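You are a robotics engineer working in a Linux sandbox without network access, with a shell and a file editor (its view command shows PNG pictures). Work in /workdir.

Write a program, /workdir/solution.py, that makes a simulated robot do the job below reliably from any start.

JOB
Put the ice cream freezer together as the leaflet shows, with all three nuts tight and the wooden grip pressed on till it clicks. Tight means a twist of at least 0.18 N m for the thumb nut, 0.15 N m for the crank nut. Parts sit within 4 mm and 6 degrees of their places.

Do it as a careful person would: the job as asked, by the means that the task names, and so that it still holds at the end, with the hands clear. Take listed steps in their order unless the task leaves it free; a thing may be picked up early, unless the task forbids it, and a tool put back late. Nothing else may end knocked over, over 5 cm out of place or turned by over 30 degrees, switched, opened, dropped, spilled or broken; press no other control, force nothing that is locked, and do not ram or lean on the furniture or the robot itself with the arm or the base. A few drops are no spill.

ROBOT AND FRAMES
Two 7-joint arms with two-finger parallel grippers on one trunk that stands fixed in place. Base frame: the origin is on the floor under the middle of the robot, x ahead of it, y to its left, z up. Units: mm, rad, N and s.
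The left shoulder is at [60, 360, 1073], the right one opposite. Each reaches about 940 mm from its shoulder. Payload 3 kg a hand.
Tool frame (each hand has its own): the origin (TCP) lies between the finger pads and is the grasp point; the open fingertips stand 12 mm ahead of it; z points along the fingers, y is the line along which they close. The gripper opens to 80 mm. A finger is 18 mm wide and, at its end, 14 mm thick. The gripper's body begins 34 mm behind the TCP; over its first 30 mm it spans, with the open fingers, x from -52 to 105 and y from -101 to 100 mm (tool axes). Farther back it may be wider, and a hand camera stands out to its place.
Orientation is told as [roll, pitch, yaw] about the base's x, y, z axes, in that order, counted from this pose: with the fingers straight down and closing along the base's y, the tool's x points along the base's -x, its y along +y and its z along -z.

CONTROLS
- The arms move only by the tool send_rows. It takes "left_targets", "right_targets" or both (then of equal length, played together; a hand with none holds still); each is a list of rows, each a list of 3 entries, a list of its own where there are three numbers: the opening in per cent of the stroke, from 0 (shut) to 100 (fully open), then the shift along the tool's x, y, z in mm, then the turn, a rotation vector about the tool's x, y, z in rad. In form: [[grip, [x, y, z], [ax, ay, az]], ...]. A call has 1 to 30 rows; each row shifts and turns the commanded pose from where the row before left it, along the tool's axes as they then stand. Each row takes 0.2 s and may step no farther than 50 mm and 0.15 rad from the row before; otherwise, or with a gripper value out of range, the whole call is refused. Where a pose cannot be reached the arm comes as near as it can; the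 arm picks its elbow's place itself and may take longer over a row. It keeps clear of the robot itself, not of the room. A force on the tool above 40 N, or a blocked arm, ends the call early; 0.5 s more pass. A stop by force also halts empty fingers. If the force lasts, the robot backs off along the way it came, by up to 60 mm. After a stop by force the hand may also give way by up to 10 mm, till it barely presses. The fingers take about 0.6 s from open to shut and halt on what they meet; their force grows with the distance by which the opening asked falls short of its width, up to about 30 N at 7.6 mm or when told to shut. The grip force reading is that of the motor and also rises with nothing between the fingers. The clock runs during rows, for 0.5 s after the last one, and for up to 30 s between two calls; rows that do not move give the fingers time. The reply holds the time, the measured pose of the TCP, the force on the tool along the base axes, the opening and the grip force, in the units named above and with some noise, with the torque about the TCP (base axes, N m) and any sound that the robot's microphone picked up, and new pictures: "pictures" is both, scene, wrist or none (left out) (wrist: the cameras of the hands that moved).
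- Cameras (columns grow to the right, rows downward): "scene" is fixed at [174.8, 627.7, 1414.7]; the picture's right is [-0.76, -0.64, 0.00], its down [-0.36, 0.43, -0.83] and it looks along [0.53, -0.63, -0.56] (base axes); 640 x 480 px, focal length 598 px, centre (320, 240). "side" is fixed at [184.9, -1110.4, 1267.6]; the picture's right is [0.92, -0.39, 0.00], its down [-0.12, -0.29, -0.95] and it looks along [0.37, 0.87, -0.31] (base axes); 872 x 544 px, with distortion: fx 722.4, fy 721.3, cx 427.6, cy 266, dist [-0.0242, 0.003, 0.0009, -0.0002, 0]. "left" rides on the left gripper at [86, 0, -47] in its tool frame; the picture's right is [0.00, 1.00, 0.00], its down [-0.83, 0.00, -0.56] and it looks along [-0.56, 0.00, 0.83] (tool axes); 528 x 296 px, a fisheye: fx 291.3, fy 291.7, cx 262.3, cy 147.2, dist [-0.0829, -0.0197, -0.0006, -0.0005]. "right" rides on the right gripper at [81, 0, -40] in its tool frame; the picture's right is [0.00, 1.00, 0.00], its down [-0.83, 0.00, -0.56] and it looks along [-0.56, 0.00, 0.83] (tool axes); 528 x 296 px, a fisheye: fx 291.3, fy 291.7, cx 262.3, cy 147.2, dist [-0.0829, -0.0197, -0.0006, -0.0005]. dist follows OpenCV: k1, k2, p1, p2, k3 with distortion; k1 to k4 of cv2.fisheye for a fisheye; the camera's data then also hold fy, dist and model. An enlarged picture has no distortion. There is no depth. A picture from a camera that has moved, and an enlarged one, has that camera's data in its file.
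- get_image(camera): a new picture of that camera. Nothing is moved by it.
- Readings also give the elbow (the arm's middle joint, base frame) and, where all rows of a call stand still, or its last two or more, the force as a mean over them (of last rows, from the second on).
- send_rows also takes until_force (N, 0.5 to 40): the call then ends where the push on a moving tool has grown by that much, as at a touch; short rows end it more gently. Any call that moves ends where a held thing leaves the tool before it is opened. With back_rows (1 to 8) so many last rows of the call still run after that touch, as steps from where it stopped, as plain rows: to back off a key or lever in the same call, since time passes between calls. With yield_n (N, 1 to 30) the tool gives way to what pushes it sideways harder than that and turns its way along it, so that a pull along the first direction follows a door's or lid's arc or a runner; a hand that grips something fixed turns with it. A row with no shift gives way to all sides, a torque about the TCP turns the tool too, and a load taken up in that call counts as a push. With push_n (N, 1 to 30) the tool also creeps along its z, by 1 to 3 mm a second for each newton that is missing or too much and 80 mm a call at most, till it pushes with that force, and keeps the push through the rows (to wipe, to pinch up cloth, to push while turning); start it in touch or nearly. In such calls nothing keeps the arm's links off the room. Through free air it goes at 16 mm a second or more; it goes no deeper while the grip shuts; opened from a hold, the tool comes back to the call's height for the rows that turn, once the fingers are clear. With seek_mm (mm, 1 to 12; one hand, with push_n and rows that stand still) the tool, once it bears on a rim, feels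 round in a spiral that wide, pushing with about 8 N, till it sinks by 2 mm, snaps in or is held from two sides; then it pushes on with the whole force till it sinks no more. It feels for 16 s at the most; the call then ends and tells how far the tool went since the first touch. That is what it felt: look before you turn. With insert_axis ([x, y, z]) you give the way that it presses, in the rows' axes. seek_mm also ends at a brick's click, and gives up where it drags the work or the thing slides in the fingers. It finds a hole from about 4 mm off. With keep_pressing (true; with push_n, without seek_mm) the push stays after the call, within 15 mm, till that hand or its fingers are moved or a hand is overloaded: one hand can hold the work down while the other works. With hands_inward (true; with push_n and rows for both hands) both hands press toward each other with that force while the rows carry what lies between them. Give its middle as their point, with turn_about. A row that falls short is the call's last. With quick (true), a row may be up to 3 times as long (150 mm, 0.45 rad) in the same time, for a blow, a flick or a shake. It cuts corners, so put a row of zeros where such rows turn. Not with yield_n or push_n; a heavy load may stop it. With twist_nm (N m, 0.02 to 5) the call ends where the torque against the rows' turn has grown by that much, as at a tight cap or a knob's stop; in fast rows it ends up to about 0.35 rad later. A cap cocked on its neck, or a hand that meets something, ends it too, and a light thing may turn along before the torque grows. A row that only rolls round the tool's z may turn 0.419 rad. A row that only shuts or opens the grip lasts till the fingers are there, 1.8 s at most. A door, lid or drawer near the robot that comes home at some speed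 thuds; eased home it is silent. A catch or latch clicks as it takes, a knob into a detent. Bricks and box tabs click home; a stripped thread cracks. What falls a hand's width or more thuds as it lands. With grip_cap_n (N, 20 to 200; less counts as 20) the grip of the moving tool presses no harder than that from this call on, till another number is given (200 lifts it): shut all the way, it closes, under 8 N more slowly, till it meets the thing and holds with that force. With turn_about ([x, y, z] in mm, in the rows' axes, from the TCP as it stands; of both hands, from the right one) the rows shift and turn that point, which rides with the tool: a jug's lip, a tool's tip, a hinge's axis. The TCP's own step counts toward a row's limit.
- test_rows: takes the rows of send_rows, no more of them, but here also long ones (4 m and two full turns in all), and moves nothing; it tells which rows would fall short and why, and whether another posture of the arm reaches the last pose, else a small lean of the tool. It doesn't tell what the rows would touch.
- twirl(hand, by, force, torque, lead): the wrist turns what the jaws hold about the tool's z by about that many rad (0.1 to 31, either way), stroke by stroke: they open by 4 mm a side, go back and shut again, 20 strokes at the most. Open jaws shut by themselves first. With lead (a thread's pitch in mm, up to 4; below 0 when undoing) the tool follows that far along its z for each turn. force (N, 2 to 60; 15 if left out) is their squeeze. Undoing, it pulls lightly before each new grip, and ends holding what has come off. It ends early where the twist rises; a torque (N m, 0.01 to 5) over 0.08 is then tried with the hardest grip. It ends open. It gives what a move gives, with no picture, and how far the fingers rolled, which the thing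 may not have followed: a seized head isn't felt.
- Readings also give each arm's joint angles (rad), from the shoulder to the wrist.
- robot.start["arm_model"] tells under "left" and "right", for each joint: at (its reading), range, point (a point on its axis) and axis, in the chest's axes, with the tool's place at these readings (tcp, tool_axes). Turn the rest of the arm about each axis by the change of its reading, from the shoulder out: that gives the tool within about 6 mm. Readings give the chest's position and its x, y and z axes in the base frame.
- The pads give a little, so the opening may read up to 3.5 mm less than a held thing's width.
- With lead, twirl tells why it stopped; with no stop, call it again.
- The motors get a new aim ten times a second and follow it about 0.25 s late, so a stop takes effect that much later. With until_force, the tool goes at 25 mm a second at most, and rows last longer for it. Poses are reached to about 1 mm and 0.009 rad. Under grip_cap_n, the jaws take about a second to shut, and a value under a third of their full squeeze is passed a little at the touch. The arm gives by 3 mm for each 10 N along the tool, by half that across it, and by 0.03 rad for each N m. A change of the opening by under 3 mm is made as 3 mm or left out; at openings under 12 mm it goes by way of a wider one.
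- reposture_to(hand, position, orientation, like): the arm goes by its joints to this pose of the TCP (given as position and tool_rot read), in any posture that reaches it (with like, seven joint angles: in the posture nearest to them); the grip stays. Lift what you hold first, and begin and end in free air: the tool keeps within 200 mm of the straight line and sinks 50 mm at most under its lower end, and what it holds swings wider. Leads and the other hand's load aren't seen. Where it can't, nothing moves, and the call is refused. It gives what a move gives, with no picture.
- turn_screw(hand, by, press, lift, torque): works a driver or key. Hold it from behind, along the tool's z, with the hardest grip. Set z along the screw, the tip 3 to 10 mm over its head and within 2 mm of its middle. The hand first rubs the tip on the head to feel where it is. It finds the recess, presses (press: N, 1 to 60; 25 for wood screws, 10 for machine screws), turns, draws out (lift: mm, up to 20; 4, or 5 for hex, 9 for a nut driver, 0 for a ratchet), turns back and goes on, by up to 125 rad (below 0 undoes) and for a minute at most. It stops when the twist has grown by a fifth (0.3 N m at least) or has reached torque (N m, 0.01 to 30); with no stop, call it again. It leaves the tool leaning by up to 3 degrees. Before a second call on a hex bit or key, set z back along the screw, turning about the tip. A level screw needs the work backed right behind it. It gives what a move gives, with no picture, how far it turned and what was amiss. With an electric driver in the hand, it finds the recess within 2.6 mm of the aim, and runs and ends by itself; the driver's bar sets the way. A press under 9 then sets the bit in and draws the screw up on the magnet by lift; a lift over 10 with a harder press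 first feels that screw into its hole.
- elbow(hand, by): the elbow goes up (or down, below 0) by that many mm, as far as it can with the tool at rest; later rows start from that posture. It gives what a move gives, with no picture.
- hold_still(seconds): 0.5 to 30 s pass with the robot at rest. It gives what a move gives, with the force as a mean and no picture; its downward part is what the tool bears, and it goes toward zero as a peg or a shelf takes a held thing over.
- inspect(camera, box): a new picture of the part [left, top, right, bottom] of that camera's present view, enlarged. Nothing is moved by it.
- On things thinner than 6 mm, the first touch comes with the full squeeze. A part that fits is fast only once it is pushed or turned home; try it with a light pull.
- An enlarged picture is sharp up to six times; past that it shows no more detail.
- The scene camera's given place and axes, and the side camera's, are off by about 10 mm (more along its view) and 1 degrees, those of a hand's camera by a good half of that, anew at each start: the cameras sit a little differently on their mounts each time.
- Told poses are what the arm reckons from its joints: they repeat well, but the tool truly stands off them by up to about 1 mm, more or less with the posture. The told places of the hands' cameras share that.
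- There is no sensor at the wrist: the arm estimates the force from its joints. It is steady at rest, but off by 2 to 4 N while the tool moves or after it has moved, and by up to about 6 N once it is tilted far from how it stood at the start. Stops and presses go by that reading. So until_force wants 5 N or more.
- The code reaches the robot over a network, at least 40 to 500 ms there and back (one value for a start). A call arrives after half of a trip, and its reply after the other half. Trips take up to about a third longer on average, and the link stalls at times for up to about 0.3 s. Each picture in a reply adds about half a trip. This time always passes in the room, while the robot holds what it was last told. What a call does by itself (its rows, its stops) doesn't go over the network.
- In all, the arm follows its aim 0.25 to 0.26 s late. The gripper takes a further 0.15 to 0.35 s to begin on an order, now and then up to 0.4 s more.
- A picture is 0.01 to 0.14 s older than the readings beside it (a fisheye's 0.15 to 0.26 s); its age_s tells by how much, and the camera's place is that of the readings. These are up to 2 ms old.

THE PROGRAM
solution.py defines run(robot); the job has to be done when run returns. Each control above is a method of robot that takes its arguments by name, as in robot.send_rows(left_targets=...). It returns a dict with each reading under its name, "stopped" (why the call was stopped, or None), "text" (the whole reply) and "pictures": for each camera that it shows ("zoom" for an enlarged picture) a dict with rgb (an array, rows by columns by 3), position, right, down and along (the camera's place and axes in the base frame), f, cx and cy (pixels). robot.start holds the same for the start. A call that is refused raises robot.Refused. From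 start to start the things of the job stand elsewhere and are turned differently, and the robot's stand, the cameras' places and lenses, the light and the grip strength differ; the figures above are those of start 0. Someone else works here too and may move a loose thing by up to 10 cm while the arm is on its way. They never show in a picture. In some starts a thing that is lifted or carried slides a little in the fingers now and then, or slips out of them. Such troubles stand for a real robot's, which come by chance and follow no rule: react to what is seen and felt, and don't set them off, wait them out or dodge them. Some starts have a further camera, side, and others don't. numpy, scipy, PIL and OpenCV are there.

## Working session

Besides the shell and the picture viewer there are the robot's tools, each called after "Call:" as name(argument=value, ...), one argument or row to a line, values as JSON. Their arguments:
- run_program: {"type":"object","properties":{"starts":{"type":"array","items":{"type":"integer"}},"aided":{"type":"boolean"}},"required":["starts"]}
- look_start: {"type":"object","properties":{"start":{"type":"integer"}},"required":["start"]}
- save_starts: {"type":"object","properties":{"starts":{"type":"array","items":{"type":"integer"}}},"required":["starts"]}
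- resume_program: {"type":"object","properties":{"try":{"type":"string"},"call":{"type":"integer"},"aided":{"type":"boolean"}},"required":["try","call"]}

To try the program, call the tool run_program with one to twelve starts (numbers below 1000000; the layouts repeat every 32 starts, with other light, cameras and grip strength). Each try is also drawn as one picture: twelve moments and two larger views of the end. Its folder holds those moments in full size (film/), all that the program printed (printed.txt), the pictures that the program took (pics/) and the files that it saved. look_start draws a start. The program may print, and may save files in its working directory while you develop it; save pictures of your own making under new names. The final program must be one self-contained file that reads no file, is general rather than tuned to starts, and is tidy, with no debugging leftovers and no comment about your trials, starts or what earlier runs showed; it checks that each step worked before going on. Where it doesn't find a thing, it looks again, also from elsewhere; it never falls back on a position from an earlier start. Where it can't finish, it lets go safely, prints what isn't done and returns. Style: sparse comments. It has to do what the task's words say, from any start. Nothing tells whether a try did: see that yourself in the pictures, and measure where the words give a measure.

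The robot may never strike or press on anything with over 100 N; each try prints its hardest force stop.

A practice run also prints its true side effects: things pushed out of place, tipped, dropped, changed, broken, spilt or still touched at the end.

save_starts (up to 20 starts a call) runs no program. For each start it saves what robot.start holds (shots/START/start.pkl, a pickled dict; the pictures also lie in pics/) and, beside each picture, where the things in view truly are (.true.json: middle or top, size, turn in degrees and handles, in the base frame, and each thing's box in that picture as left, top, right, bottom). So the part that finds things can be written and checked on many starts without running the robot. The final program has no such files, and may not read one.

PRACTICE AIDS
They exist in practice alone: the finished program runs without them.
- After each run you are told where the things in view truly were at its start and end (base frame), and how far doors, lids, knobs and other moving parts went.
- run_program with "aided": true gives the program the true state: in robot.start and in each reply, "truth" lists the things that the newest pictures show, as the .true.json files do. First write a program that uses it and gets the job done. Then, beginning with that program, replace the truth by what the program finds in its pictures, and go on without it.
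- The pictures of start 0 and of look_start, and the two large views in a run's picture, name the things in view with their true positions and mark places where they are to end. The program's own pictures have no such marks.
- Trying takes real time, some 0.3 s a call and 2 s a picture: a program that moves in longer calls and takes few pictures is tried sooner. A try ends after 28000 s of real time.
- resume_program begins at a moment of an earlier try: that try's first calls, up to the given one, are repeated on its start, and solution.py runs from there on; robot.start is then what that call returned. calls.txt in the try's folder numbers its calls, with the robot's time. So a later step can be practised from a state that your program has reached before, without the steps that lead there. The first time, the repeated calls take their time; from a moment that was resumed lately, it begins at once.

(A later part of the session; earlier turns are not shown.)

```bash
cd /workdir/runs; for d in 018_start0 019_start0 020_start0 021_start0 022_start0 026_start4 027_start4 028_start4 031_start43 032_start43 033_start43; do echo "#### $d"; cut -c1-200 $d/printed.txt | head -40; done
```

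```text
#### 018_start0
l 332.8 [699.0, 2.7, 951.4] [0.0, 0.002, -2.342] F [-0.2, -0.7, 2.4] M [0.15, 0.11, 0.08] o 39.0 0.0  []
0 False 2.33 0.12 0.1 [-1.2, 0.6, -2.0] [-1.0, 0.5, -2.0] 1.0 [935.0, 951.0] 177.0 7 [699.0, 1.0, 820.0] []
1 False 2.34 0.08 0.05 [-1.2, 1.3, -1.9] [-1.1, 1.2, -2.0] []
2 False 2.34 0.08 0.05 [-0.4, 2.2, -0.7] [-0.2, 2.1, -0.8] []
3 False 2.34 0.15 0.11 [-0.2, 2.7, -1.1] [-0.2, 2.3, -1.0] []
4 False 2.34 0.09 0.07 [0.1, 2.6, -1.6] [0.1, 2.2, -1.4] []
5 False 2.34 0.15 0.12 [-0.7, 1.9, -1.5] [-0.4, 1.7, -1.6] -95.0 [934.0, 950.0] 177.0 7 [699.0, 1.0, 820.0] []
6 False 2.34 0.01 0.0 [-0.8, 2.2, -1.9] [-0.7, 2.0, -1.9] []
7 False 2.34 0.03 -0.01 [-0.2, 2.0, -2.0] [-0.1, 1.8, -1.9] []
8 False 2.34 0.06 0.04 [-0.5, 0.1, -1.0] [-0.3, -0.1, -1.2] []
9 False 2.34 0.09 0.1 [-0.3, 0.9, -1.9] [-0.2, 1.0, -1.9] []
10 False 2.34 0.11 0.11 [0.2, 1.1, -1.7] [0.3, 0.8, -1.7] 169.0 [933.0, 949.0] 178.0 7 [699.0, 1.0, 820.0] []
11 False 2.34 0.16 0.15 [-0.2, 1.2, -1.8] [0.2, 0.8, -1.7] []
12 False 2.34 0.07 0.06 [1.2, 1.2, -1.6] [1.5, 1.0, -1.4] []
13 False 2.33 -0.01 -0.02 [1.2, 1.1, -1.6] [1.5, 0.8, -1.5] []
14 False 2.34 0.04 0.02 [1.1, 0.7, -1.7] [1.2, 0.4, -1.7] []
15 False 2.34 0.11 0.13 [1.3, 0.5, -1.7] [1.2, 0.3, -1.7] 73.0 [931.0, 948.0] 177.0 5 [699.0, 1.0, 820.0] []
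16 False 2.34 0.07 0.07 [0.3, 0.4, -1.6] [0.4, 0.2, -1.6] -18.0 [931.0, 947.0] 178.0 4 [699.0, 1.0, 820.0] []
17 False 2.34 0.15 0.16 [-0.3, 0.1, -2.0] [-0.4, 0.1, -2.0] -109.0 [931.0, 947.0] 177.0 3 [699.0, 1.0, 820.0] []
18 False 2.34 0.01 0.04 [-0.2, 0.0, -1.9] [-0.4, -0.1, -2.0] 160.0 [931.0, 947.0] 177.0 2 [699.0, 1.0, 820.0] []
19 False 2.34 0.15 0.08 [-0.5, 0.1, -2.6] [-0.6, 0.2, -2.6] 68.0 [930.0, 947.0] 178.0 1 [699.0, 1.0, 820.0] []
20 False 2.34 0.06 0.07 [-1.0, 0.7, -2.2] [-0.7, 0.3, -2.1] -23.0 [930.0, 946.0] 178.0 0 [699.0, 1.0, 820.0] []
21 False 2.34 0.3 0.12 [-0.5, 2.8, -2.8] [-0.5, 0.5, -2.7] -114.0 [930.0, 946.0] 178.0 0 [699.0, 1.0, 820.0] []
22 True 2.81 0.09 0.14 [-1.1, -0.1, -2.5] [-1.2, 0.2, -2.1] -178.0 [930.0, 946.0] 180.0 0 [699.0, 1.0, 820.0] []
23 True -2.77 -0.13 0.13 [-0.8, -1.9, -2.5] [-0.3, 1.5, -2.1] 155.0 [930.0, 946.0] 178.0 0 [699.0, 1.0, 820.0] []
24 True -2.93 -0.11 0.14 [0.0, -2.7, -3.1] [-0.4, 0.8, -2.1] 145.0 [930.0, 946.0] 176.0 0 [699.0, 1.0, 820.0] []
25 True -2.74 -0.07 0.16 [-0.1, -3.1, -3.4] [0.2, 1.0, -2.6] 139.0 [930.0, 946.0] 173.0 0 [698.0, 1.0, 820.0] []
26 True -2.79 -0.17 0.11 [-0.1, -5.4, -2.3] [-0.2, -0.1, -2.5] 145.0 [930.0, 946.0] 170.0 0 [698.0, 1.0, 820.0] []
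l 465.4 [697.8, 0.8, 1027.5] [0.01, 0.008, -2.784] F [0.3, -0.8, 3.4] M [0.2, 0.17, 0.14] o 39.0 0.0  []
r 466.1 [585.5, 9.1, 946.4] [-0.003, -0.855, 0.219] F [-0.3, 0.0, -1.8] M [0.09, -0.3, -0.21] o 30.0 0.1  []
  TRUE crank nut [699.0, 2.0, 938.0] 145.0 0 [930.0, 946.0]
  TRUE crank arm [660.0, 8.0, 937.0] 170.0 0 [918.0, 956.0]
  TRUE dasher [699.0, 1.0, 854.0] -106.0 0 [763.0, 945.0]
#### 019_start0
l 470.2 [620.2, 299.9, 1049.9] [0.002, 0.0, -1.499] F [0.7, -2.4, 1.4] M [0.3, 0.16, 0.01] o 39.0 0.1  []
r 472.3 [559.4, -100.7, 1030.5] [0.0, -0.002, 0.3] F [-0.5, -0.7, -1.3] M [-0.14, -0.11, 0.04] o 30.0 0.0  []
  TRUE crank arm [660.0, 8.0, 937.0] 170.0 0 [918.0, 956.0]
r 474.5 [682.8, -304.3, 999.0] [0.003, 0.0, 0.303] F [-0.9, 0.3, -1.4] M [-0.06, -0.34, -0.15] o 48.0 0.0  []
r 476.9 [682.0, -305.1, 828.8] [0.0, 0.0, 0.302] F [0.2, -0.6, -0.7] M [-0.12, -0.19, -0.1] o 48.0 0.1  []
r 480.9 [681.4, -304.6, 774.2] [-0.002, 0.007, 0.293] F [-0.8, -0.4, -1.8] M [-0.07, -0.19, 0.03] o 48.0 0.1  []
r 482.1 [681.8, -305.1, 773.7] [-0.002, 0.007, 0.293] F [-0.9, -1.0, -1.6] M [-0.04, -0.2, -0.02] o 26.1 30.0  []
r 483.9 [680.5, -305.4, 1013.1] [-0.002, 0.009, 0.293] F [-0.4, -2.1, -1.4] M [0.12, -0.1, -0.03] o 26.1 29.3  []
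r 487.2 [618.8, 15.3, 1002.5] [-0.002, 0.0, 0.297] F [0.2, -0.7, -2.2] M [-0.15, -0.24, -0.03] o 26.1 29.9  []
r 490.8 [619.6, 15.0, 964.7] [-0.002, 0.0, 0.297] F [-0.8, -0.7, -1.2] M [-0.05, -0.24, 0.04] o 26.1 29.7 stopped in row 2 (right hand): the force on the tool changed []
r 491.8 [619.6, 15.0, 964.7] [-0.002, 0.0, 0.297] F [-0.8, -0.5, -1.4] M [-0.06, -0.26, 0.03] o 26.1 30.0  []
  TRUE wooden grip [620.0, 15.0, 953.0] -26.0 0 [931.0, 975.0]
  TRUE crank arm [660.0, 8.0, 937.0] 170.0 0 [918.0, 956.0]
r 494.6 [619.5, 15.4, 964.5] [-0.002, -0.001, 0.297] F [-1.6, -0.6, 1.7] M [-0.06, -0.24, 0.03] o 26.1 29.9  []
['left_mean force', 'right_mean force', "right joints allow a turn about the tool's z of"]
  TRUE wooden grip [620.0, 16.0, 953.0] -26.0 0 [931.0, 975.0]
  TRUE crank arm [660.0, 8.0, 937.0] 170.0 0 [917.0, 956.0]
r 496.2 [620.1, 15.7, 964.4] [-0.002, -0.004, 0.296] F [-2.5, -0.6, 6.0] M [-0.03, -0.17, 0.04] o 26.1 30.8  []
['left_mean force', 'right_mean force', "right joints allow a turn about the tool's z of"]
  TRUE wooden grip [620.0, 16.0, 953.0] -26.0 0 [931.0, 975.0]
  TRUE crank arm [660.0, 8.0, 937.0] 169.0 0 [918.0, 956.0]
r 497.8 [620.0, 16.2, 964.3] [0.0, -0.006, 0.296] F [-3.3, -0.7, 9.2] M [0.0, -0.16, 0.03] o 26.1 29.7  []
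['left_mean force', 'right_mean force', "right joints allow a turn about the tool's z of"]
  TRUE wooden grip [620.0, 16.0, 953.0] -26.0 0 [931.0, 975.0]
  TRUE crank arm [660.0, 9.0, 937.0] 169.0 0 [917.0, 956.0]
r 499.4 [619.8, 16.3, 964.0] [0.002, -0.007, 0.297] F [-4.0, -0.7, 12.4] M [0.02, -0.14, 0.03] o 26.1 30.3  []
['left_mean force', 'right_mean force', "right joints allow a turn about the tool's z of"]
  TRUE wooden grip [620.0, 17.0, 953.0] -26.0 0 [930.0, 975.0]
  TRUE crank arm [660.0, 9.0, 937.0] 169.0 1 [917.0, 956.0]
r 501.0 [619.7, 16.8, 963.7] [0.002, -0.007, 0.297] F [-4.4, -0.4, 14.1] M [0.02, -0.14, 0.03] o 26.1 29.2  []
['left_mean force', 'right_mean force', "right joints allow a turn about the tool's z of"]
  TRUE wooden grip [620.0, 17.0, 952.0] -26.0 0 [930.0, 974.0]
  TRUE crank arm [660.0, 9.0, 937.0] 169.0 1 [917.0, 956.0]
r 502.6 [619.6, 17.0, 961.3] [0.004, -0.009, 0.3] F [-4.9, -1.6, 13.2] M [0.13, -0.23, 0.09] o 26.1 30.0  []
['left_mean force', 'right_mean force', "right joints allow a turn about the tool's z of"]
  TRUE wooden grip [619.0, 17.0, 952.0] -26.0 0 [930.0, 974.0]
  TRUE crank arm [659.0, 9.0, 937.0] 169.0 1 [917.0, 957.0]
r 505.4 [620.0, 16.7, 961.4] [0.002, -0.007, 0.3] F [-4.6, -1.7, 9.8] M [0.14, -0.25, 0.1] o 26.1 30.1  []
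r 506.8 [619.8, 16.4, 961.7] [0.002, -0.005, 0.3] F [-3.7, -1.6, 6.5] M [0.15, -0.28, 0.11] o 26.1 29.8  []
r 508.3 [619.7, 15.9, 961.9] [0.002, -0.005, 0.299] F [-2.9, -1.5, 3.1] M [0.16, -0.28, 0.1] o 26.1 29.6  []
#### 020_start0
r 517.4 [620.3, 14.9, 1044.5] [0.0, 0.0, 0.299] F [-0.7, -0.6, -1.5] M [-0.01, -0.21, -0.07] o 0.0 21.9  []
r 519.2 [620.2, 15.4, 994.1] [-0.002, 0.0, 0.299] F [-0.8, -0.5, -1.3] M [-0.06, -0.24, -0.01] o 0.0 21.6  []
r 520.6 [620.3, 15.7, 987.3] [0.0, 0.0, 0.299] F [-0.4, -0.5, -0.6] M [-0.06, -0.16, -0.08] o 0.0 21.5 stopped in row 1 (right hand): the force on the tool changed []
r 522.0 [620.2, 15.9, 987.1] [0.0, -0.001, 0.299] F [-1.1, -0.6, 2.0] M [-0.07, -0.17, -0.08] o 0.0 21.2  []
    ([620.0, 15.0, 953.0], 0, [931.0, 975.0]) ([660.0, 8.0, 937.0], 1, [917.0, 957.0]) ([698.0, 1.0, 820.0], 0, [740.0, 901.0])
r 523.6 [620.7, 15.7, 987.1] [0.0, -0.001, 0.299] F [-1.6, -0.7, 3.5] M [-0.05, -0.13, -0.08] o 0.0 21.9  []
    ([620.0, 15.0, 953.0], 0, [931.0, 975.0]) ([660.0, 8.0, 937.0], 1, [917.0, 956.0]) ([698.0, 1.0, 820.0], 0, [740.0, 901.0])
r 525.2 [620.2, 16.4, 986.6] [0.002, -0.003, 0.298] F [-2.1, -0.6, 7.3] M [-0.05, -0.07, -0.1] o 0.0 21.9  []
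    ([619.0, 16.0, 952.0], 0, [930.0, 974.0]) ([659.0, 8.0, 937.0], 1, [917.0, 957.0]) ([698.0, 1.0, 820.0], 0, [740.0, 901.0])
r 526.8 [619.9, 15.9, 986.4] [0.002, -0.003, 0.298] F [-2.2, -0.1, 9.2] M [-0.1, -0.06, -0.1] o 0.0 22.4  []
    ([619.0, 15.0, 952.0], 0, [930.0, 974.0]) ([659.0, 8.0, 937.0], 1, [917.0, 957.0]) ([698.0, 1.0, 820.0], 0, [740.0, 901.0])
r 528.5 [620.4, 16.2, 986.4] [0.002, -0.005, 0.298] F [-2.7, -0.2, 11.3] M [-0.07, -0.05, -0.1] o 0.0 22.3  []
    ([619.0, 15.0, 952.0], 0, [930.0, 974.0]) ([660.0, 8.0, 937.0], 1, [917.0, 957.0]) ([698.0, 1.0, 820.0], 0, [740.0, 901.0])
r 530.1 [620.1, 16.5, 986.2] [0.002, -0.007, 0.298] F [-3.8, -0.4, 14.4] M [-0.02, -0.12, -0.07] o 0.0 22.1  []
    ([619.0, 16.0, 952.0], 0, [930.0, 974.0]) ([659.0, 8.0, 937.0], 1, [916.0, 957.0]) ([698.0, 1.0, 820.0], 0, [740.0, 901.0])
r 531.7 [619.6, 17.2, 985.9] [0.004, -0.009, 0.298] F [-3.7, -0.4, 18.3] M [-0.01, -0.06, -0.09] o 0.0 21.7  []
    ([619.0, 16.0, 951.0], 0, [929.0, 973.0]) ([659.0, 8.0, 937.0], 1, [916.0, 957.0]) ([698.0, 1.0, 820.0], 0, [740.0, 901.0])
r 533.3 [619.6, 17.2, 985.2] [0.002, -0.009, 0.298] F [-3.9, -0.6, 18.5] M [-0.02, -0.12, -0.11] o 0.0 22.0  []
    ([619.0, 16.0, 951.0], 0, [929.0, 973.0]) ([659.0, 9.0, 937.0], 1, [916.0, 957.0]) ([698.0, 1.0, 820.0], 0, [740.0, 901.0])
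r 534.9 [619.7, 17.6, 985.1] [0.003, -0.01, 0.298] F [-5.5, -0.5, 21.8] M [-0.03, -0.2, -0.1] o 0.0 21.5  []
    ([619.0, 17.0, 951.0], 0, [929.0, 973.0]) ([659.0, 9.0, 936.0], 1, [916.0, 957.0]) ([698.0, 1.0, 820.0], 0, [740.0, 901.0])
r 536.5 [620.4, 17.7, 985.2] [0.003, -0.01, 0.298] F [-6.1, -0.5, 23.6] M [-0.03, -0.19, -0.1] o 0.0 21.3  []
    ([620.0, 17.0, 951.0], 0, [929.0, 973.0]) ([660.0, 9.0, 937.0], 1, [916.0, 957.0]) ([698.0, 1.0, 820.0], 0, [740.0, 901.0])
r 537.5 [620.5, 15.7, 990.7] [-0.002, 0.0, 0.298] F [0.6, -0.3, -1.0] M [-0.1, -0.04, -0.14] o 0.0 22.3  []
r 538.7 [620.6, 15.6, 990.7] [-0.002, 0.0, 0.298] F [0.6, -0.3, -1.1] M [-0.11, -0.04, -0.14] o 39.9 0.0  []
r 539.5 [619.7, 15.1, 963.0] [-0.002, 0.0, 0.298] F [0.2, 0.1, -1.7] M [-0.15, -0.19, -0.06] o 39.9 0.0  []
r 540.6 [619.8, 15.1, 962.7] [0.0, 0.0, 0.298] F [0.5, 0.1, -2.3] M [-0.12, -0.16, -0.06] o 26.1 30.3  []
r 542.0 [619.8, 15.0, 963.1] [0.0, 0.002, 0.298] F [0.3, -0.3, -2.0] M [-0.1, -0.1, -0.08] o 26.1 29.8  []
r 543.4 [619.8, 15.1, 964.2] [0.0, 0.002, 0.298] F [0.7, -0.3, -2.4] M [-0.05, -0.1, -0.05] o 26.1 29.5  []
r 544.8 [619.8, 15.3, 965.3] [0.0, 0.002, 0.298] F [0.5, -0.7, -3.5] M [-0.04, -0.18, -0.06] o 26.1 29.9  []
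  TRUE wooden grip [620.0, 15.0, 954.0] -26.0 0 [932.0, 976.0]
  TRUE crank arm [660.0, 8.0, 939.0] 169.0 0 [919.0, 958.0]
  TRUE freezer tub [698.0, 1.0, 820.0] -91.0 0 [740.0, 901.0]
r 546.2 [619.9, 15.2, 966.4] [0.0, 0.002, 0.298] F [-0.1, -0.6, -1.2] M [-0.09, -0.26, -0.11] o 48.0 0.0  []
r 547.3 [620.0, 14.9, 1046.2] [0.0, 0.002, 0.298] F [-0.3, -1.3, -1.8] M [0.1, -0.24, 0.01] o 48.0 0.1  []
  TRUE wooden grip [619.0, 15.0, 952.0] -26.0 0 [930.0, 974.0]
  TRUE crank arm [659.0, 8.0, 937.0] 169.0 0 [918.0, 956.0]
  TRUE freezer tub [698.0, 1.0, 820.0] -91.0 0 [740.0, 901.0]
#### 021_start0
r 517.4 [620.3, 14.9, 1044.5] [0.0, 0.0, 0.299] F [-0.7, -0.6, -1.5] M [-0.01, -0.21, -0.07] o 0.0 21.9  []
r 519.2 [619.6, 15.6, 994.6] [0.0, 0.0, 0.299] F [-0.8, -0.7, -1.3] M [-0.01, -0.24, 0.03] o 0.0 21.6  []
r 520.5 [620.3, 15.5, 987.2] [0.0, 0.0, 0.299] F [-0.6, -0.4, -0.7] M [-0.07, -0.22, -0.1] o 0.0 21.7 stopped in row 1 (right hand): the force on the tool changed []
clock: 523.6
left_position: [620.2, 300.0, 1049.8]
left_tool_rot: [0.0, 0.002, -1.501]
left_contact_force: [-0.9, -2.1, -0.1]
left_mean force: [-0.79, -2.01, -0.28]
left_moment: [0.27, -0.13, 0.11]
left_opening: 39.0
left_grip_force: 0.1
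left_joint angles: [-0.077, 0.07, 0.188, 2.04, -0.017, 1.033, -1.382]
left_elbow: [163.9, 353.0, 1383.2]
right_position: [620.0, 16.6, 986.3]
right_tool_rot: [0.004, -0.005, 0.3]
right_contact_force: [-4.9, -0.2, 14.7]
right_mean force: [-4.89, -0.16, 14.71]
right_moment: [0.0, -0.23, -0.07]
right_opening: 0.0
right_grip_force: 21.4
right_joint angles: [1.007, 0.511, -0.494, 1.644, 0.274, 1.049, 0.129]
right_elbow: [210.1, -197.1, 1312.9]
right joints allow a turn about the tool's z of: [2.269, -4.014]
chest position: [-0.3, 0.1, 1073.0]
chest axes: [[1.0, 0.0, 0.0004], [0.0, 1.0, 0.0], [-0.0004, 0.0, 1.0]] {'left_mean force': [-0.79, -2.01, -0.28], 'right_mean force': [-4.89, -0.16, 14.71], "right joints allow a turn about the tool's
: 0.0
right_grip_force: 21.3
right_joint angles: [1.004, 0.494, -0.497, 1.627, 0.257, 1.087, 0.138]
right_elbow: [208.0, -201.0, 1317.1]
right joints allow a turn about the tool's z of: [2.269, -4.014]
chest position: [0.1, 0.1, 1073.0]
chest axes: [[1.0, 0.0, 0.0], [0.0, 1.0, 0.0], [0.0, 0.0, 1.0]] {"right joints allow a turn about the tool's z of": [2.269, -4.014]}
  TRUE wooden grip [620.0, 16.0, 953.0] -26.0 1 [930.0, 975.0]
  TRUE crank arm [660.0, 8.0, 937.0] 169.0 1 [917.0, 957.0]
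  TRUE freezer tub [698.0, 1.0, 820.0] -91.0 0 [740.0, 901.0]
#### 022_start0
r 517.6 [620.3, 14.9, 1044.5] [0.0, 0.0, 0.299] F [-0.6, -0.6, -1.4] M [-0.02, -0.2, -0.07] o 0.0 21.9  []
r 519.4 [620.4, 14.8, 994.5] [0.0, 0.0, 0.299] F [-0.2, -0.8, -1.3] M [0.04, -0.17, 0.03] o 0.0 21.6  []
r 520.6 [620.2, 15.7, 987.1] [0.0, 0.0, 0.299] F [0.1, -0.6, -0.7] M [-0.03, -0.09, 0.0] o 0.0 21.7 stopped in row 1 (right hand): the force on the tool changed []
[619.6, 17.2, 986.2] [-4.0, -1.0, 14.6] [] []
[619.8, 16.8, 985.1] [-4.1, -0.6, 17.0] ['heard: snap'] ['heard']
[619.7, 17.3, 985.0] [-4.6, -0.5, 19.5] [] []
[620.4, 17.5, 985.2] [-5.7, -0.6, 23.2] [] []
[619.8, 18.1, 984.8] [-6.0, -0.3, 27.0] [] []
[619.5, 18.2, 984.7] [-6.7, -0.3, 30.4] [] []

chest position: [0.0, -0.1, 1072.9]
chest axes: [[1.0, 0.0, 0.0], [0.0, 1.0, 0.0], [0.0, 0.0, 1.0]]
  TRUE wooden grip [620.0, 16.0, 951.0] -26.0 1 [929.0, 974.0]
  TRUE crank arm [660.0, 8.0, 937.0] 169.0 1 [917.0, 957.0]
  TRUE freezer tub [698.0, 1.0, 820.0] -91.0 0 [740.0, 901.0]
#### 026_start4
back yaw 2.351 Mz 0.0 F [-2.5, -1.4, -0.9] o 34.2 0.1  nut [708.0, -58.0, 891.0] yaw -41.0
shut0 yaw 2.343 Mz 0.02 F [0.6, -2.0, -0.1] o 25.2 22.4  
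end yaw 1.541 Mz 0.06 F [1.3, -0.9, 2.5] o 25.2 21.7  nut [708.0, -58.0, 891.0] yaw -86.0 [0.06, 0.04, -0.03, -0.04, 0.0, 0.0, -0.11, 0.06, -0.02, 0.06]
open yaw 1.541 Mz 0.06 F [0.8, -0.6, 2.6] o 33.3 0.1  
shut1 yaw 2.347 Mz -0.02 F [0.3, 2.1, 1.3] o 24.9 21.8  
end yaw 1.545 Mz -0.02 F [-0.2, 0.3, -0.4] o 24.9 22.2  nut [708.0, -57.0, 890.0] yaw -133.0 [0.12, 0.11, -0.03, 0.05, 0.03, 0.06, -0.03, 0.03, 0.09, -0.02]
open yaw 1.545 Mz 0.0 F [0.0, -0.7, 0.4] o 33.9 0.2  
shut2 yaw 2.342 Mz 0.0 F [-1.6, -1.2, 1.1] o 25.2 22.0  
end yaw 1.546 Mz 0.07 F [-0.6, -0.2, 0.4] o 25.2 22.4  nut [708.0, -58.0, 890.0] yaw -179.0 [-0.08, -0.01, -0.07, 0.03, -0.02, -0.06, 0.05, 0.03, 0.03, 0.07]
open yaw 1.546 Mz 0.05 F [-0.6, -0.3, 0.2] o 33.3 0.1  
shut3 yaw 2.349 Mz -0.06 F [-0.1, -1.6, -0.2] o 24.9 21.6  
end yaw 1.548 Mz -0.12 F [1.3, 1.1, 2.2] o 24.9 22.4  nut [709.0, -57.0, 890.0] yaw 135.0 [-0.13, -0.07, 0.1, 0.02, -0.11, -0.02, 0.04, -0.01, -0.05, -0.12]
open yaw 1.548 Mz -0.11 F [1.3, 0.9, 2.1] o 33.9 0.1  
shut4 yaw 2.348 Mz -0.05 F [-1.2, 0.2, 0.2] o 25.2 22.0  
end yaw 1.551 Mz -0.06 F [0.4, 0.6, 0.4] o 25.2 21.8  nut [708.0, -58.0, 890.0] yaw 89.0 [-0.02, -0.02, 0.0, -0.04, 0.0, 0.02, 0.04, -0.04, -0.09, -0.06]
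open yaw 1.551 Mz -0.07 F [-0.5, 0.2, 0.5] o 33.3 0.0  
shut5 yaw 2.351 Mz -0.14 F [1.1, 1.0, 0.2] o 24.9 21.5  
end yaw 1.556 Mz -0.04 F [1.2, 1.7, -0.4] o 24.9 22.2  nut [708.0, -58.0, 890.0] yaw 43.0 [-0.03, -0.08, -0.06, -0.16, -0.11, 0.02, 0.01, 0.02, -0.02, -0.04]
open yaw 1.551 Mz -0.09 F [-0.7, -1.4, 0.8] o 33.9 0.1  
shut6 yaw 2.347 Mz 0.03 F [-1.4, -0.1, 0.7] o 25.2 21.4  
end yaw 1.559 Mz 0.17 F [-3.1, -3.5, 2.3] o 24.9 21.7  nut [708.0, -58.0, 890.0] yaw 20.0 [0.11, 0.17, 0.02, 0.04, 0.02, 0.06, 0.16, 0.15, 0.19, 0.17]
open yaw 1.551 Mz 0.12 F [-0.4, -0.2, -0.5] o 33.9 0.0  
shut7 yaw 2.353 Mz 0.08 F [1.7, 0.8, 0.9] o 25.2 22.3  
end yaw 1.555 Mz 0.16 F [-0.3, -0.9, 0.0] o 24.9 21.7  nut [708.0, -58.0, 890.0] yaw 15.0 [-0.03, 0.12, 0.19, 0.28, 0.13, 0.06, 0.12, 0.01, -0.04, 0.16]
open yaw 1.553 Mz -0.06 F [-0.2, -1.1, -0.1] o 33.9 0.1  
shut8 yaw 2.349 Mz 0.02 F [0.8, 0.6, -0.1] o 25.2 21.9  
end yaw 1.550 Mz 0.04 F [0.1, 0.2, -0.3] o 24.9 21.8  nut [708.0, -58.0, 890.0] yaw 12.0 [-0.02, 0.03, 0.11, 0.04, 0.11, 0.16, 0.11, 0.15, -0.06, 0.04]
open yaw 1.550 Mz 0.0 F [-0.6, 0.1, 0.2] o 33.9 0.1  
#### 027_start4
nut [709.0, -57.0, 890.0] yaw 135.0
f2 t653 yaw 1.550 Mz -0.01 o 39.2 0.1  ['fingers rolled: 0.803', 'strokes: 1'] nut [708.0, -57.0, 890.0] yaw 90.0
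f2 t662 yaw 1.550 Mz 0.04 o 38.9 0.0  ['fingers rolled: 0.803', 'strokes: 1'] nut [708.0, -57.0, 890.0] yaw 44.0
f2 t670 yaw 1.553 Mz -0.08 o 40.3 0.1  ['fingers rolled: 0.803', 'strokes: 1'] nut [708.0, -57.0, 890.0] yaw 22.0
f2 t692 yaw 1.723 Mz 0.06 o 38.9 0.0  ['fingers rolled: 0.803', 'strokes: 3'] nut [707.0, -58.0, 890.0] yaw 19.0
f4 t720 yaw 2.121 Mz 0.01 o 39.8 0.1  ['fingers rolled: 0.803', 'strokes: 4'] nut [707.0, -58.0, 890.0] yaw 17.0
f4 t742 yaw 1.890 Mz -0.16 o 39.2 0.0  ['fingers rolled: 0.803', 'strokes: 3'] nut [707.0, -59.0, 890.0] yaw 16.0
f8 t764 yaw 1.586 Mz -0.07 o 39.8 0.0  ['fingers rolled: 0.803', 'strokes: 3'] nut [707.0, -59.0, 890.0] yaw 15.0
f8 t786 yaw 1.682 Mz 0.05 o 39.8 0.1  ['fingers rolled: 0.803', 'strokes: 3'] nut [707.0, -59.0, 890.0] yaw 14.0
f12 t808 yaw 1.592 Mz 0.0 o 39.5 0.0  ['fingers rolled: 0.803', 'strokes: 3'] nut [707.0, -59.0, 890.0] yaw 14.0
f12 t831 yaw 1.591 Mz -0.02 o 39.5 0.0  ['fingers rolled: 0.803', 'strokes: 3'] nut [707.0, -60.0, 890.0] yaw 14.0
f16 t853 yaw 1.996 Mz -0.14 o 39.5 0.1  ['fingers rolled: 0.803', 'strokes: 3'] nut [707.0, -60.0, 890.0] yaw 14.0
f16 t875 yaw 1.585 Mz 0.04 o 39.5 0.0  ['fingers rolled: 0.803', 'strokes: 3'] nut [706.0, -61.0, 890.0] yaw 13.0
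f22 t890 yaw 1.913 Mz -0.05 o 38.9 0.0 it turns too hard, or the strokes slip, at about 0.28 N m ['fingers rolled: 0.454', 'strokes: 2', 'stopped: it turns too hard, or the strokes slip, at about 0.28
f22 t905 yaw 2.014 Mz 0.06 o 39.5 0.1 it turns too hard, or the strokes slip, at about 0.27 N m ['fingers rolled: 0.367', 'strokes: 2', 'stopped: it turns too hard, or the strokes slip, at about 0.27 
f30 t920 yaw 2.340 Mz -0.07 o 38.9 0.0 it turns too hard, or the strokes slip, at about 0.21 N m ['fingers rolled: 0.017', 'strokes: 2', 'stopped: it turns too hard, or the strokes slip, at about 0.21
f30 t935 yaw 2.013 Mz 0.05 o 39.5 0.1 it turns too hard, or the strokes slip, at about 0.29 N m ['fingers rolled: 0.367', 'strokes: 2', 'stopped: it turns too hard, or the strokes slip, at about 0.29 
tq0.15 t950 yaw 2.006 Mz 0.05 o 39.5 0.0 the twist at the wrist rose to the torque asked for ['fingers rolled: 0.244', 'strokes: 2', 'stopped: the twist at the wrist rose to the torque asked for'] nut
tq0.2 t964 yaw 1.997 Mz 0.05 o 39.5 0.0 the twist at the wrist rose to the torque asked for ['fingers rolled: 0.332', 'strokes: 2', 'stopped: the twist at the wrist rose to the torque asked for'] nut 
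tq0.3 t974 yaw 1.550 Mz -0.05 o 39.5 0.1  ['fingers rolled: 0.803', 'strokes: 1'] nut [706.0, -62.0, 890.0] yaw 12.0
fast t978 yaw 1.544 Mz -0.14 o 24.4 22.4  [] nut [706.0, -63.0, 890.0] yaw 12.0
fast t983 yaw 1.550 Mz -0.02 o 24.4 21.8  [] nut [706.0, -63.0, 890.0] yaw 12.0
fast t988 yaw 1.550 Mz -0.02 o 24.4 22.3  [] nut [706.0, -63.0, 890.0] yaw 12.0
fast t992 yaw 1.548 Mz 0.17 o 24.6 22.2  [] nut [706.0, -63.0, 890.0] yaw 12.0
fast t997 yaw 1.552 Mz -0.09 o 24.4 22.2  [] nut [706.0, -63.0, 890.0] yaw 12.0
fast t1002 yaw 1.548 Mz -0.08 o 24.6 21.7  [] nut [706.0, -63.0, 890.0] yaw 12.0
#### 028_start4
free tq0.05 t636 1.75 - ['rolled: 0.593', ' 1'] nut [708.0, -57.0, 891.0] yaw -75.0
free tq0.09 t644 1.75 - ['rolled: 0.593', ' 1'] nut [708.0, -57.0, 891.0] yaw -109.0
free tq0.09 t652 1.75 - ['rolled: 0.593', ' 1'] nut [708.0, -57.0, 890.0] yaw -144.0
free tq0.12 t660 1.74 - ['rolled: 0.593', ' 1'] nut [708.0, -58.0, 890.0] yaw -178.0
free tw0.1 t665 2.27 stopped in row 3 (right hand): the torque grew by the amount asked; the com [] nut [708.0, -58.0, 890.0] yaw 177.0
free tw0.15 t672 1.71 - [] nut [708.0, -58.0, 890.0] yaw 140.0
free tw0.15 t678 1.71 - [] nut [708.0, -58.0, 890.0] yaw 104.0
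free tw0.2 t684 1.71 - [] nut [708.0, -58.0, 890.0] yaw 68.0
long t694 0.86 - [] nut [707.0, -58.0, 890.0] yaw 16.0
long t701 0.85 - [] nut [707.0, -58.0, 890.0] yaw 4.0
long t708 0.85 - [] nut [707.0, -58.0, 890.0] yaw 0.0
long t715 0.85 - [] nut [707.0, -58.0, 890.0] yaw -1.0
long t723 0.85 - [] nut [707.0, -58.0, 890.0] yaw -2.0
long t730 0.85 - [] nut [707.0, -58.0, 890.0] yaw -2.0
tq0.18 t748 2.31 ROSE ['rolled: 0.017', ' 2'] nut [708.0, -58.0, 890.0] yaw -2.0
tq0.2 t763 2.31 ROSE ['rolled: 0.017', ' 2'] nut [708.0, -58.0, 890.0] yaw -2.0
tq0.22 t778 2.30 ROSE ['rolled: 0.017', ' 2'] nut [708.0, -58.0, 890.0] yaw -2.0
tq0.24 t796 1.54 - ['rolled: 0.803', ' 2'] nut [707.0, -59.0, 890.0] yaw -2.0
tq0.26 t812 2.27 ROSE ['rolled: 0.017', ' 2'] nut [707.0, -59.0, 890.0] yaw -2.0
tq0.28 t830 1.50 - ['rolled: 0.803', ' 2'] nut [707.0, -59.0, 890.0] yaw -2.0
tw0.15 t836 2.32 stopped in row 2 (right hand): the torque grew by the amount asked; the com [] nut [707.0, -59.0, 890.0] yaw -2.0
tw0.2 t841 2.31 stopped in row 3 (right hand): the torque grew by the amount asked; the com [] nut [707.0, -59.0, 890.0] yaw -2.0
tw0.2 t845 2.27 stopped in row 3 (right hand): the torque grew by the amount asked; the com [] nut [707.0, -59.0, 890.0] yaw -2.0
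tw0.25 t850 2.16 stopped in row 3 (right hand): the torque grew by the amount asked; the com [] nut [707.0, -60.0, 890.0] yaw -3.0
tw0.25 t855 2.29 stopped in row 3 (right hand): the torque grew by the amount asked; the com [] nut [706.0, -60.0, 890.0] yaw -3.0
tw0.3 t860 2.26 stopped in row 3 (right hand): the torque grew by the amount asked; the com [] nut [706.0, -60.0, 890.0] yaw -3.0
tw0.3 t865 2.26 stopped in row 3 (right hand): the torque grew by the amount asked; the com [] nut [706.0, -60.0, 890.0] yaw -3.0
tw0.35 t872 1.65 stopped in row 10 (right hand): the torque grew by the amount asked; the co [] nut [706.0, -60.0, 890.0] yaw -3.0
#### 031_start43
start 929.3 [671.5, 78.4, 913.9] [0.0, 0.6, 0.0] 25.2 []
seek 947.3 [670.1, 80.9, 901.9] [-3.0, -6.1, 7.7] 25.2 ["left joints allow a turn about the tool's z of: [3.316, -3.316]", 'the left tool went since the first touch: [-1.0, 2.0, -1.2]']
feel (2, 0) 952.2 [670.1, 85.2, 902.0] [1.3, -2.2, -1.1] 25.2 ["left joints allow a turn about the tool's z of: [3.316, -3.316]", "stopped in row 6 (left hand): the force on the tool changed by as muc
feel (-2, 0) 956.6 [670.9, 84.4, 913.9] [0.7, -0.3, -0.5] 25.2 ["left joints allow a turn about the tool's z of: [3.316, -2.967]", "stopped in row 4 (left hand): the force on the tool changed by as mu
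seek 960.8 [670.7, 85.8, 901.9] [1.2, -1.9, -0.7] 25.2 ["left joints allow a turn about the tool's z of: [3.316, -3.316]", 'the left tool went since the first touch: [0.0, 1.2, -11.8]', 'stopped in ro
feel (0, 2) 965.1 [673.1, 86.1, 914.2] [-1.2, -1.7, -1.1] 25.2 ["left joints allow a turn about the tool's z of: [3.316, -2.967]", "stopped in row 4 (left hand): the force on the tool changed by as mu
seek 968.8 [671.1, 86.9, 902.0] [-0.7, -1.4, 1.4] 25.2 ["left joints allow a turn about the tool's z of: [3.316, -3.316]", 'the left tool went since the first touch: [-1.8, 0.8, -12.3]', 'stopped in r
feel (0, -2) 973.8 [669.0, 86.9, 901.8] [0.3, -0.3, -0.3] 25.2 ["left joints allow a turn about the tool's z of: [3.316, -3.316]", "stopped in row 6 (left hand): the force on the tool changed by as mu
feel (1, 1) 978.3 [669.4, 86.6, 913.1] [-0.5, -0.2, -0.7] 25.2 ["left joints allow a turn about the tool's z of: [3.316, -2.967]", "stopped in row 4 (left hand): the force on the tool changed by as mu
seek 981.2 [668.6, 86.6, 901.7] [0.2, 0.0, 0.9] 25.2 ["left joints allow a turn about the tool's z of: [3.316, -3.316]", 'the left tool went since the first touch: [-0.7, 0.2, -11.0]', 'stopped in row
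feel (-1, 0) 985.7 [668.4, 86.1, 912.0] [1.0, 0.5, -0.8] 25.2 ["left joints allow a turn about the tool's z of: [3.316, -2.967]", "stopped in row 5 (left hand): the force on the tool changed by as muc
seek 1003.5 [665.8, 84.9, 900.2] [0.3, -6.4, 7.1] 24.8 ["left joints allow a turn about the tool's z of: [3.316, -3.491]", 'the left tool went since the first touch: [-3.4, -1.8, -1.7]']
feel (0.7, 0) 1008.5 [666.1, 90.6, 900.4] [1.1, 2.0, -1.0] 24.8 ["left joints allow a turn about the tool's z of: [3.316, -3.491]", "stopped in row 6 (left hand): the force on the tool changed by as m
feel (0, 0.7) 1013.3 [666.3, 90.5, 900.6] [-1.2, 1.4, 0.7] 24.8 ["left joints allow a turn about the tool's z of: [3.316, -3.491]"]
[294.1, 311.0, 1296.1] [0.079, 0.579, 0.386, 1.749, -0.274, 0.867, -0.693]
#### 032_start43
push 930.3 [671.1, 78.3, 908.9] [-0.6, 0.8, 0.1] E [298.1, 309.0, 1291.0] [0.07, 0.6, 0.421, 1.698, -0.298, 0.908, -0.674] []
feel (0.9, 0) 934.2 [671.7, 78.2, 914.0] [-0.8, 0.0, -0.4] E [297.1, 309.9, 1292.0] [0.07, 0.595, 0.421, 1.693, -0.295, 0.918, -0.677] ['stopped in row 3 (left hand): the force on the tool changed by 
   push 935.2 [671.7, 78.2, 913.9] [-4.3, 1.9, 8.8] E [297.1, 309.9, 1292.0] [0.07, 0.595, 0.421, 1.695, -0.295, 0.916, -0.677] []
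feel (-0.9, 0) 940.9 [670.3, 78.7, 903.0] [0.3, 0.2, -0.1] E [299.1, 309.2, 1289.2] [0.073, 0.607, 0.414, 1.705, -0.3, 0.895, -0.674] ['stopped in row 4 (left hand): the force on the tool changed by a
feel (0, 0.9) 946.9 [671.0, 79.0, 903.1] [-0.2, -0.7, 0.1] E [298.9, 309.9, 1289.1] [0.072, 0.607, 0.415, 1.703, -0.295, 0.892, -0.679] ['stopped in row 4 (left hand): the force on the tool changed by
feel (0, -0.9) 952.3 [671.8, 77.7, 914.9] [0.0, -0.6, -1.7] E [295.9, 309.9, 1292.9] [0.07, 0.593, 0.419, 1.695, -0.284, 0.916, -0.682] ['stopped in row 3 (left hand): the force on the tool changed by
   push 953.3 [671.9, 77.6, 914.8] [-3.2, 1.3, 7.5] E [295.9, 309.0, 1292.9] [0.072, 0.593, 0.419, 1.695, -0.286, 0.915, -0.681] []
feel (1.4, 0) 960.1 [672.4, 78.8, 914.1] [-0.6, -1.0, -1.4] E [296.0, 310.0, 1293.0] [0.072, 0.595, 0.417, 1.693, -0.284, 0.918, -0.684] ['stopped in row 3 (left hand): the force on the tool changed b
   push 961.1 [672.4, 78.8, 914.0] [-4.4, 1.3, 9.4] E [297.0, 308.9, 1292.0] [0.073, 0.595, 0.415, 1.693, -0.286, 0.915, -0.682] []
feel (0, 1.4) 967.9 [670.8, 79.6, 903.1] [-0.3, -0.4, -0.9] E [299.0, 308.1, 1289.1] [0.08, 0.607, 0.407, 1.698, -0.295, 0.902, -0.675] ['stopped in row 4 (left hand): the force on the tool changed by
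above 971.9 [697.4, -20.6, 1000.0] [-0.8, -0.7, -0.6] E [313.0, 263.1, 1255.9] [0.229, 0.744, 0.466, 1.225, -0.328, 1.244, -0.88] []
stroke 0 974.3 [697.6, -20.8, 999.0] [-0.3, -1.1, -0.4] E [326.9, 281.9, 1245.0] [0.093, 0.812, 0.695, 1.215, -0.508, 1.283, -2.403] []
stroke 6 992.0 [697.4, -20.6, 999.0] [0.0, -0.5, -1.0] E [325.8, 282.0, 1245.1] [0.093, 0.808, 0.695, 1.218, -0.51, 1.281, -2.398] []
stroke 12 1010.0 [697.7, -20.3, 999.7] [-0.1, -1.1, 0.1] E [327.0, 283.0, 1244.9] [0.089, 0.813, 0.703, 1.213, -0.515, 1.288, -2.395] []
stroke 18 1027.3 [697.7, -20.6, 999.4] [-1.1, 0.8, -0.4] E [326.1, 282.9, 1245.9] [0.091, 0.806, 0.695, 1.222, -0.51, 1.278, -2.395] []
done 1041.9 [697.7, -21.1, 998.4] [-0.7, -1.0, -0.4] E [328.9, 284.1, 1243.0] [0.08, 0.822, 0.723, 1.211, -0.534, 1.292, -2.389] []
elbow 1043.2 [697.4, -20.6, 998.6] [-0.4, -1.4, -0.7] E [307.0, 255.0, 1257.8] [0.291, 0.726, 0.368, 1.23, -0.262, 1.229, -2.501] ['left hand out of reach, approached as far as the arm can: row 1']
elbow 1044.1 [697.6, -20.6, 998.5] [-0.4, -1.3, -0.7] E [307.0, 255.0, 1257.8] [0.291, 0.726, 0.368, 1.23, -0.264, 1.23, -2.499] ['left hand out of reach, approached as far as the arm can: row 1']
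park 150 1047.1 [647.4, 151.0, 1080.0] [0.4, -0.6, -1.5] E [205.0, 321.9, 1363.0] [0.129, 0.227, 0.234, 1.758, -0.056, 1.161, -1.744] []
park 300 1050.1 [594.0, 299.2, 1079.9] [0.5, -0.8, -0.8] E [131.0, 350.9, 1391.8] [0.021, -0.037, 0.093, 2.087, 0.002, 1.089, -0.977] []
park 400 1052.3 [561.1, 399.9, 1079.9] [0.6, -0.4, -0.9] E [97.0, 363.0, 1396.9] [-0.091, -0.141, 0.009, 2.21, 0.007, 1.072, -0.49] []
park 460 1053.9 [539.7, 460.3, 1080.3] [0.6, -1.2, -0.2] E [86.0, 366.9, 1398.0] [-0.169, -0.175, -0.035, 2.241, -0.009, 1.08, -0.206] []
elbow 1054.8 [539.9, 460.0, 1080.3] [0.7, -1.2, -0.3] E [86.0, 366.9, 1398.0] [-0.169, -0.173, -0.035, 2.241, -0.009, 1.08, -0.208] ['left hand out of reach, approached as far as the arm can: row 1']
#### 033_start43
start [709.7, -17.7, 1037.4] [0.005, 0.002, -2.967] E [344.9, 294.0, 1219.0] [-0.017, 0.96, 1.026, 1.058, -0.78, 1.478, -2.14] []
[599.8, -92.4, 1018.8] [120.9, -241.1, 1371.0] [-1.438, -0.257, 1.955, 2.243, 1.845, 0.276, -1.766]
36
0 [708.3, -13.4, 1080.0] [0.007, 0.004, -2.941] E [337.1, 287.0, 1229.0] [0.01, 0.925, 1.025, 0.979, -0.75, 1.555, -2.143] []
4 [695.9, 21.2, 1080.6] [0.003, 0.004, -2.719] E [328.9, 330.1, 1255.9] [-0.162, 0.836, 1.086, 1.203, -0.721, 1.485, -1.906] []
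8 [674.4, 82.1, 1080.4] [0.0, 0.004, -2.348] E [297.0, 379.2, 1297.0] [-0.401, 0.681, 1.134, 1.482, -0.625, 1.374, -1.578] []
12 [646.3, 158.0, 1080.3] [0.005, -0.002, -1.866] E [238.0, 404.9, 1343.1] [-0.677, 0.454, 1.178, 1.756, -0.445, 1.229, -1.248] []
16 [617.7, 242.3, 1080.4] [0.002, -0.002, -1.351] E [169.8, 384.9, 1380.1] [-1.0, 0.18, 1.265, 1.969, -0.188, 1.122, -1.009] []
20 [588.3, 323.7, 1080.9] [0.004, -0.002, -0.847] E [121.0, 307.0, 1390.0] [-1.166, -0.175, 1.189, 2.114, 0.18, 1.096, -0.911] []
24 [563.3, 392.4, 1081.0] [-0.002, 0.0, -0.41] E [109.1, 280.9, 1386.0] [-1.22, -0.302, 1.082, 2.19, 0.298, 1.117, -0.703] []
28 [546.8, 441.2, 1081.2] [-0.002, -0.001, -0.115] E [110.0, 271.8, 1384.2] [-1.297, -0.354, 1.047, 2.224, 0.342, 1.126, -0.546] []
32 [539.3, 459.9, 1081.0] [0.003, 0.0, -0.002] E [109.9, 271.0, 1383.1] [-1.318, -0.367, 1.031, 2.236, 0.346, 1.124, -0.475] []
```

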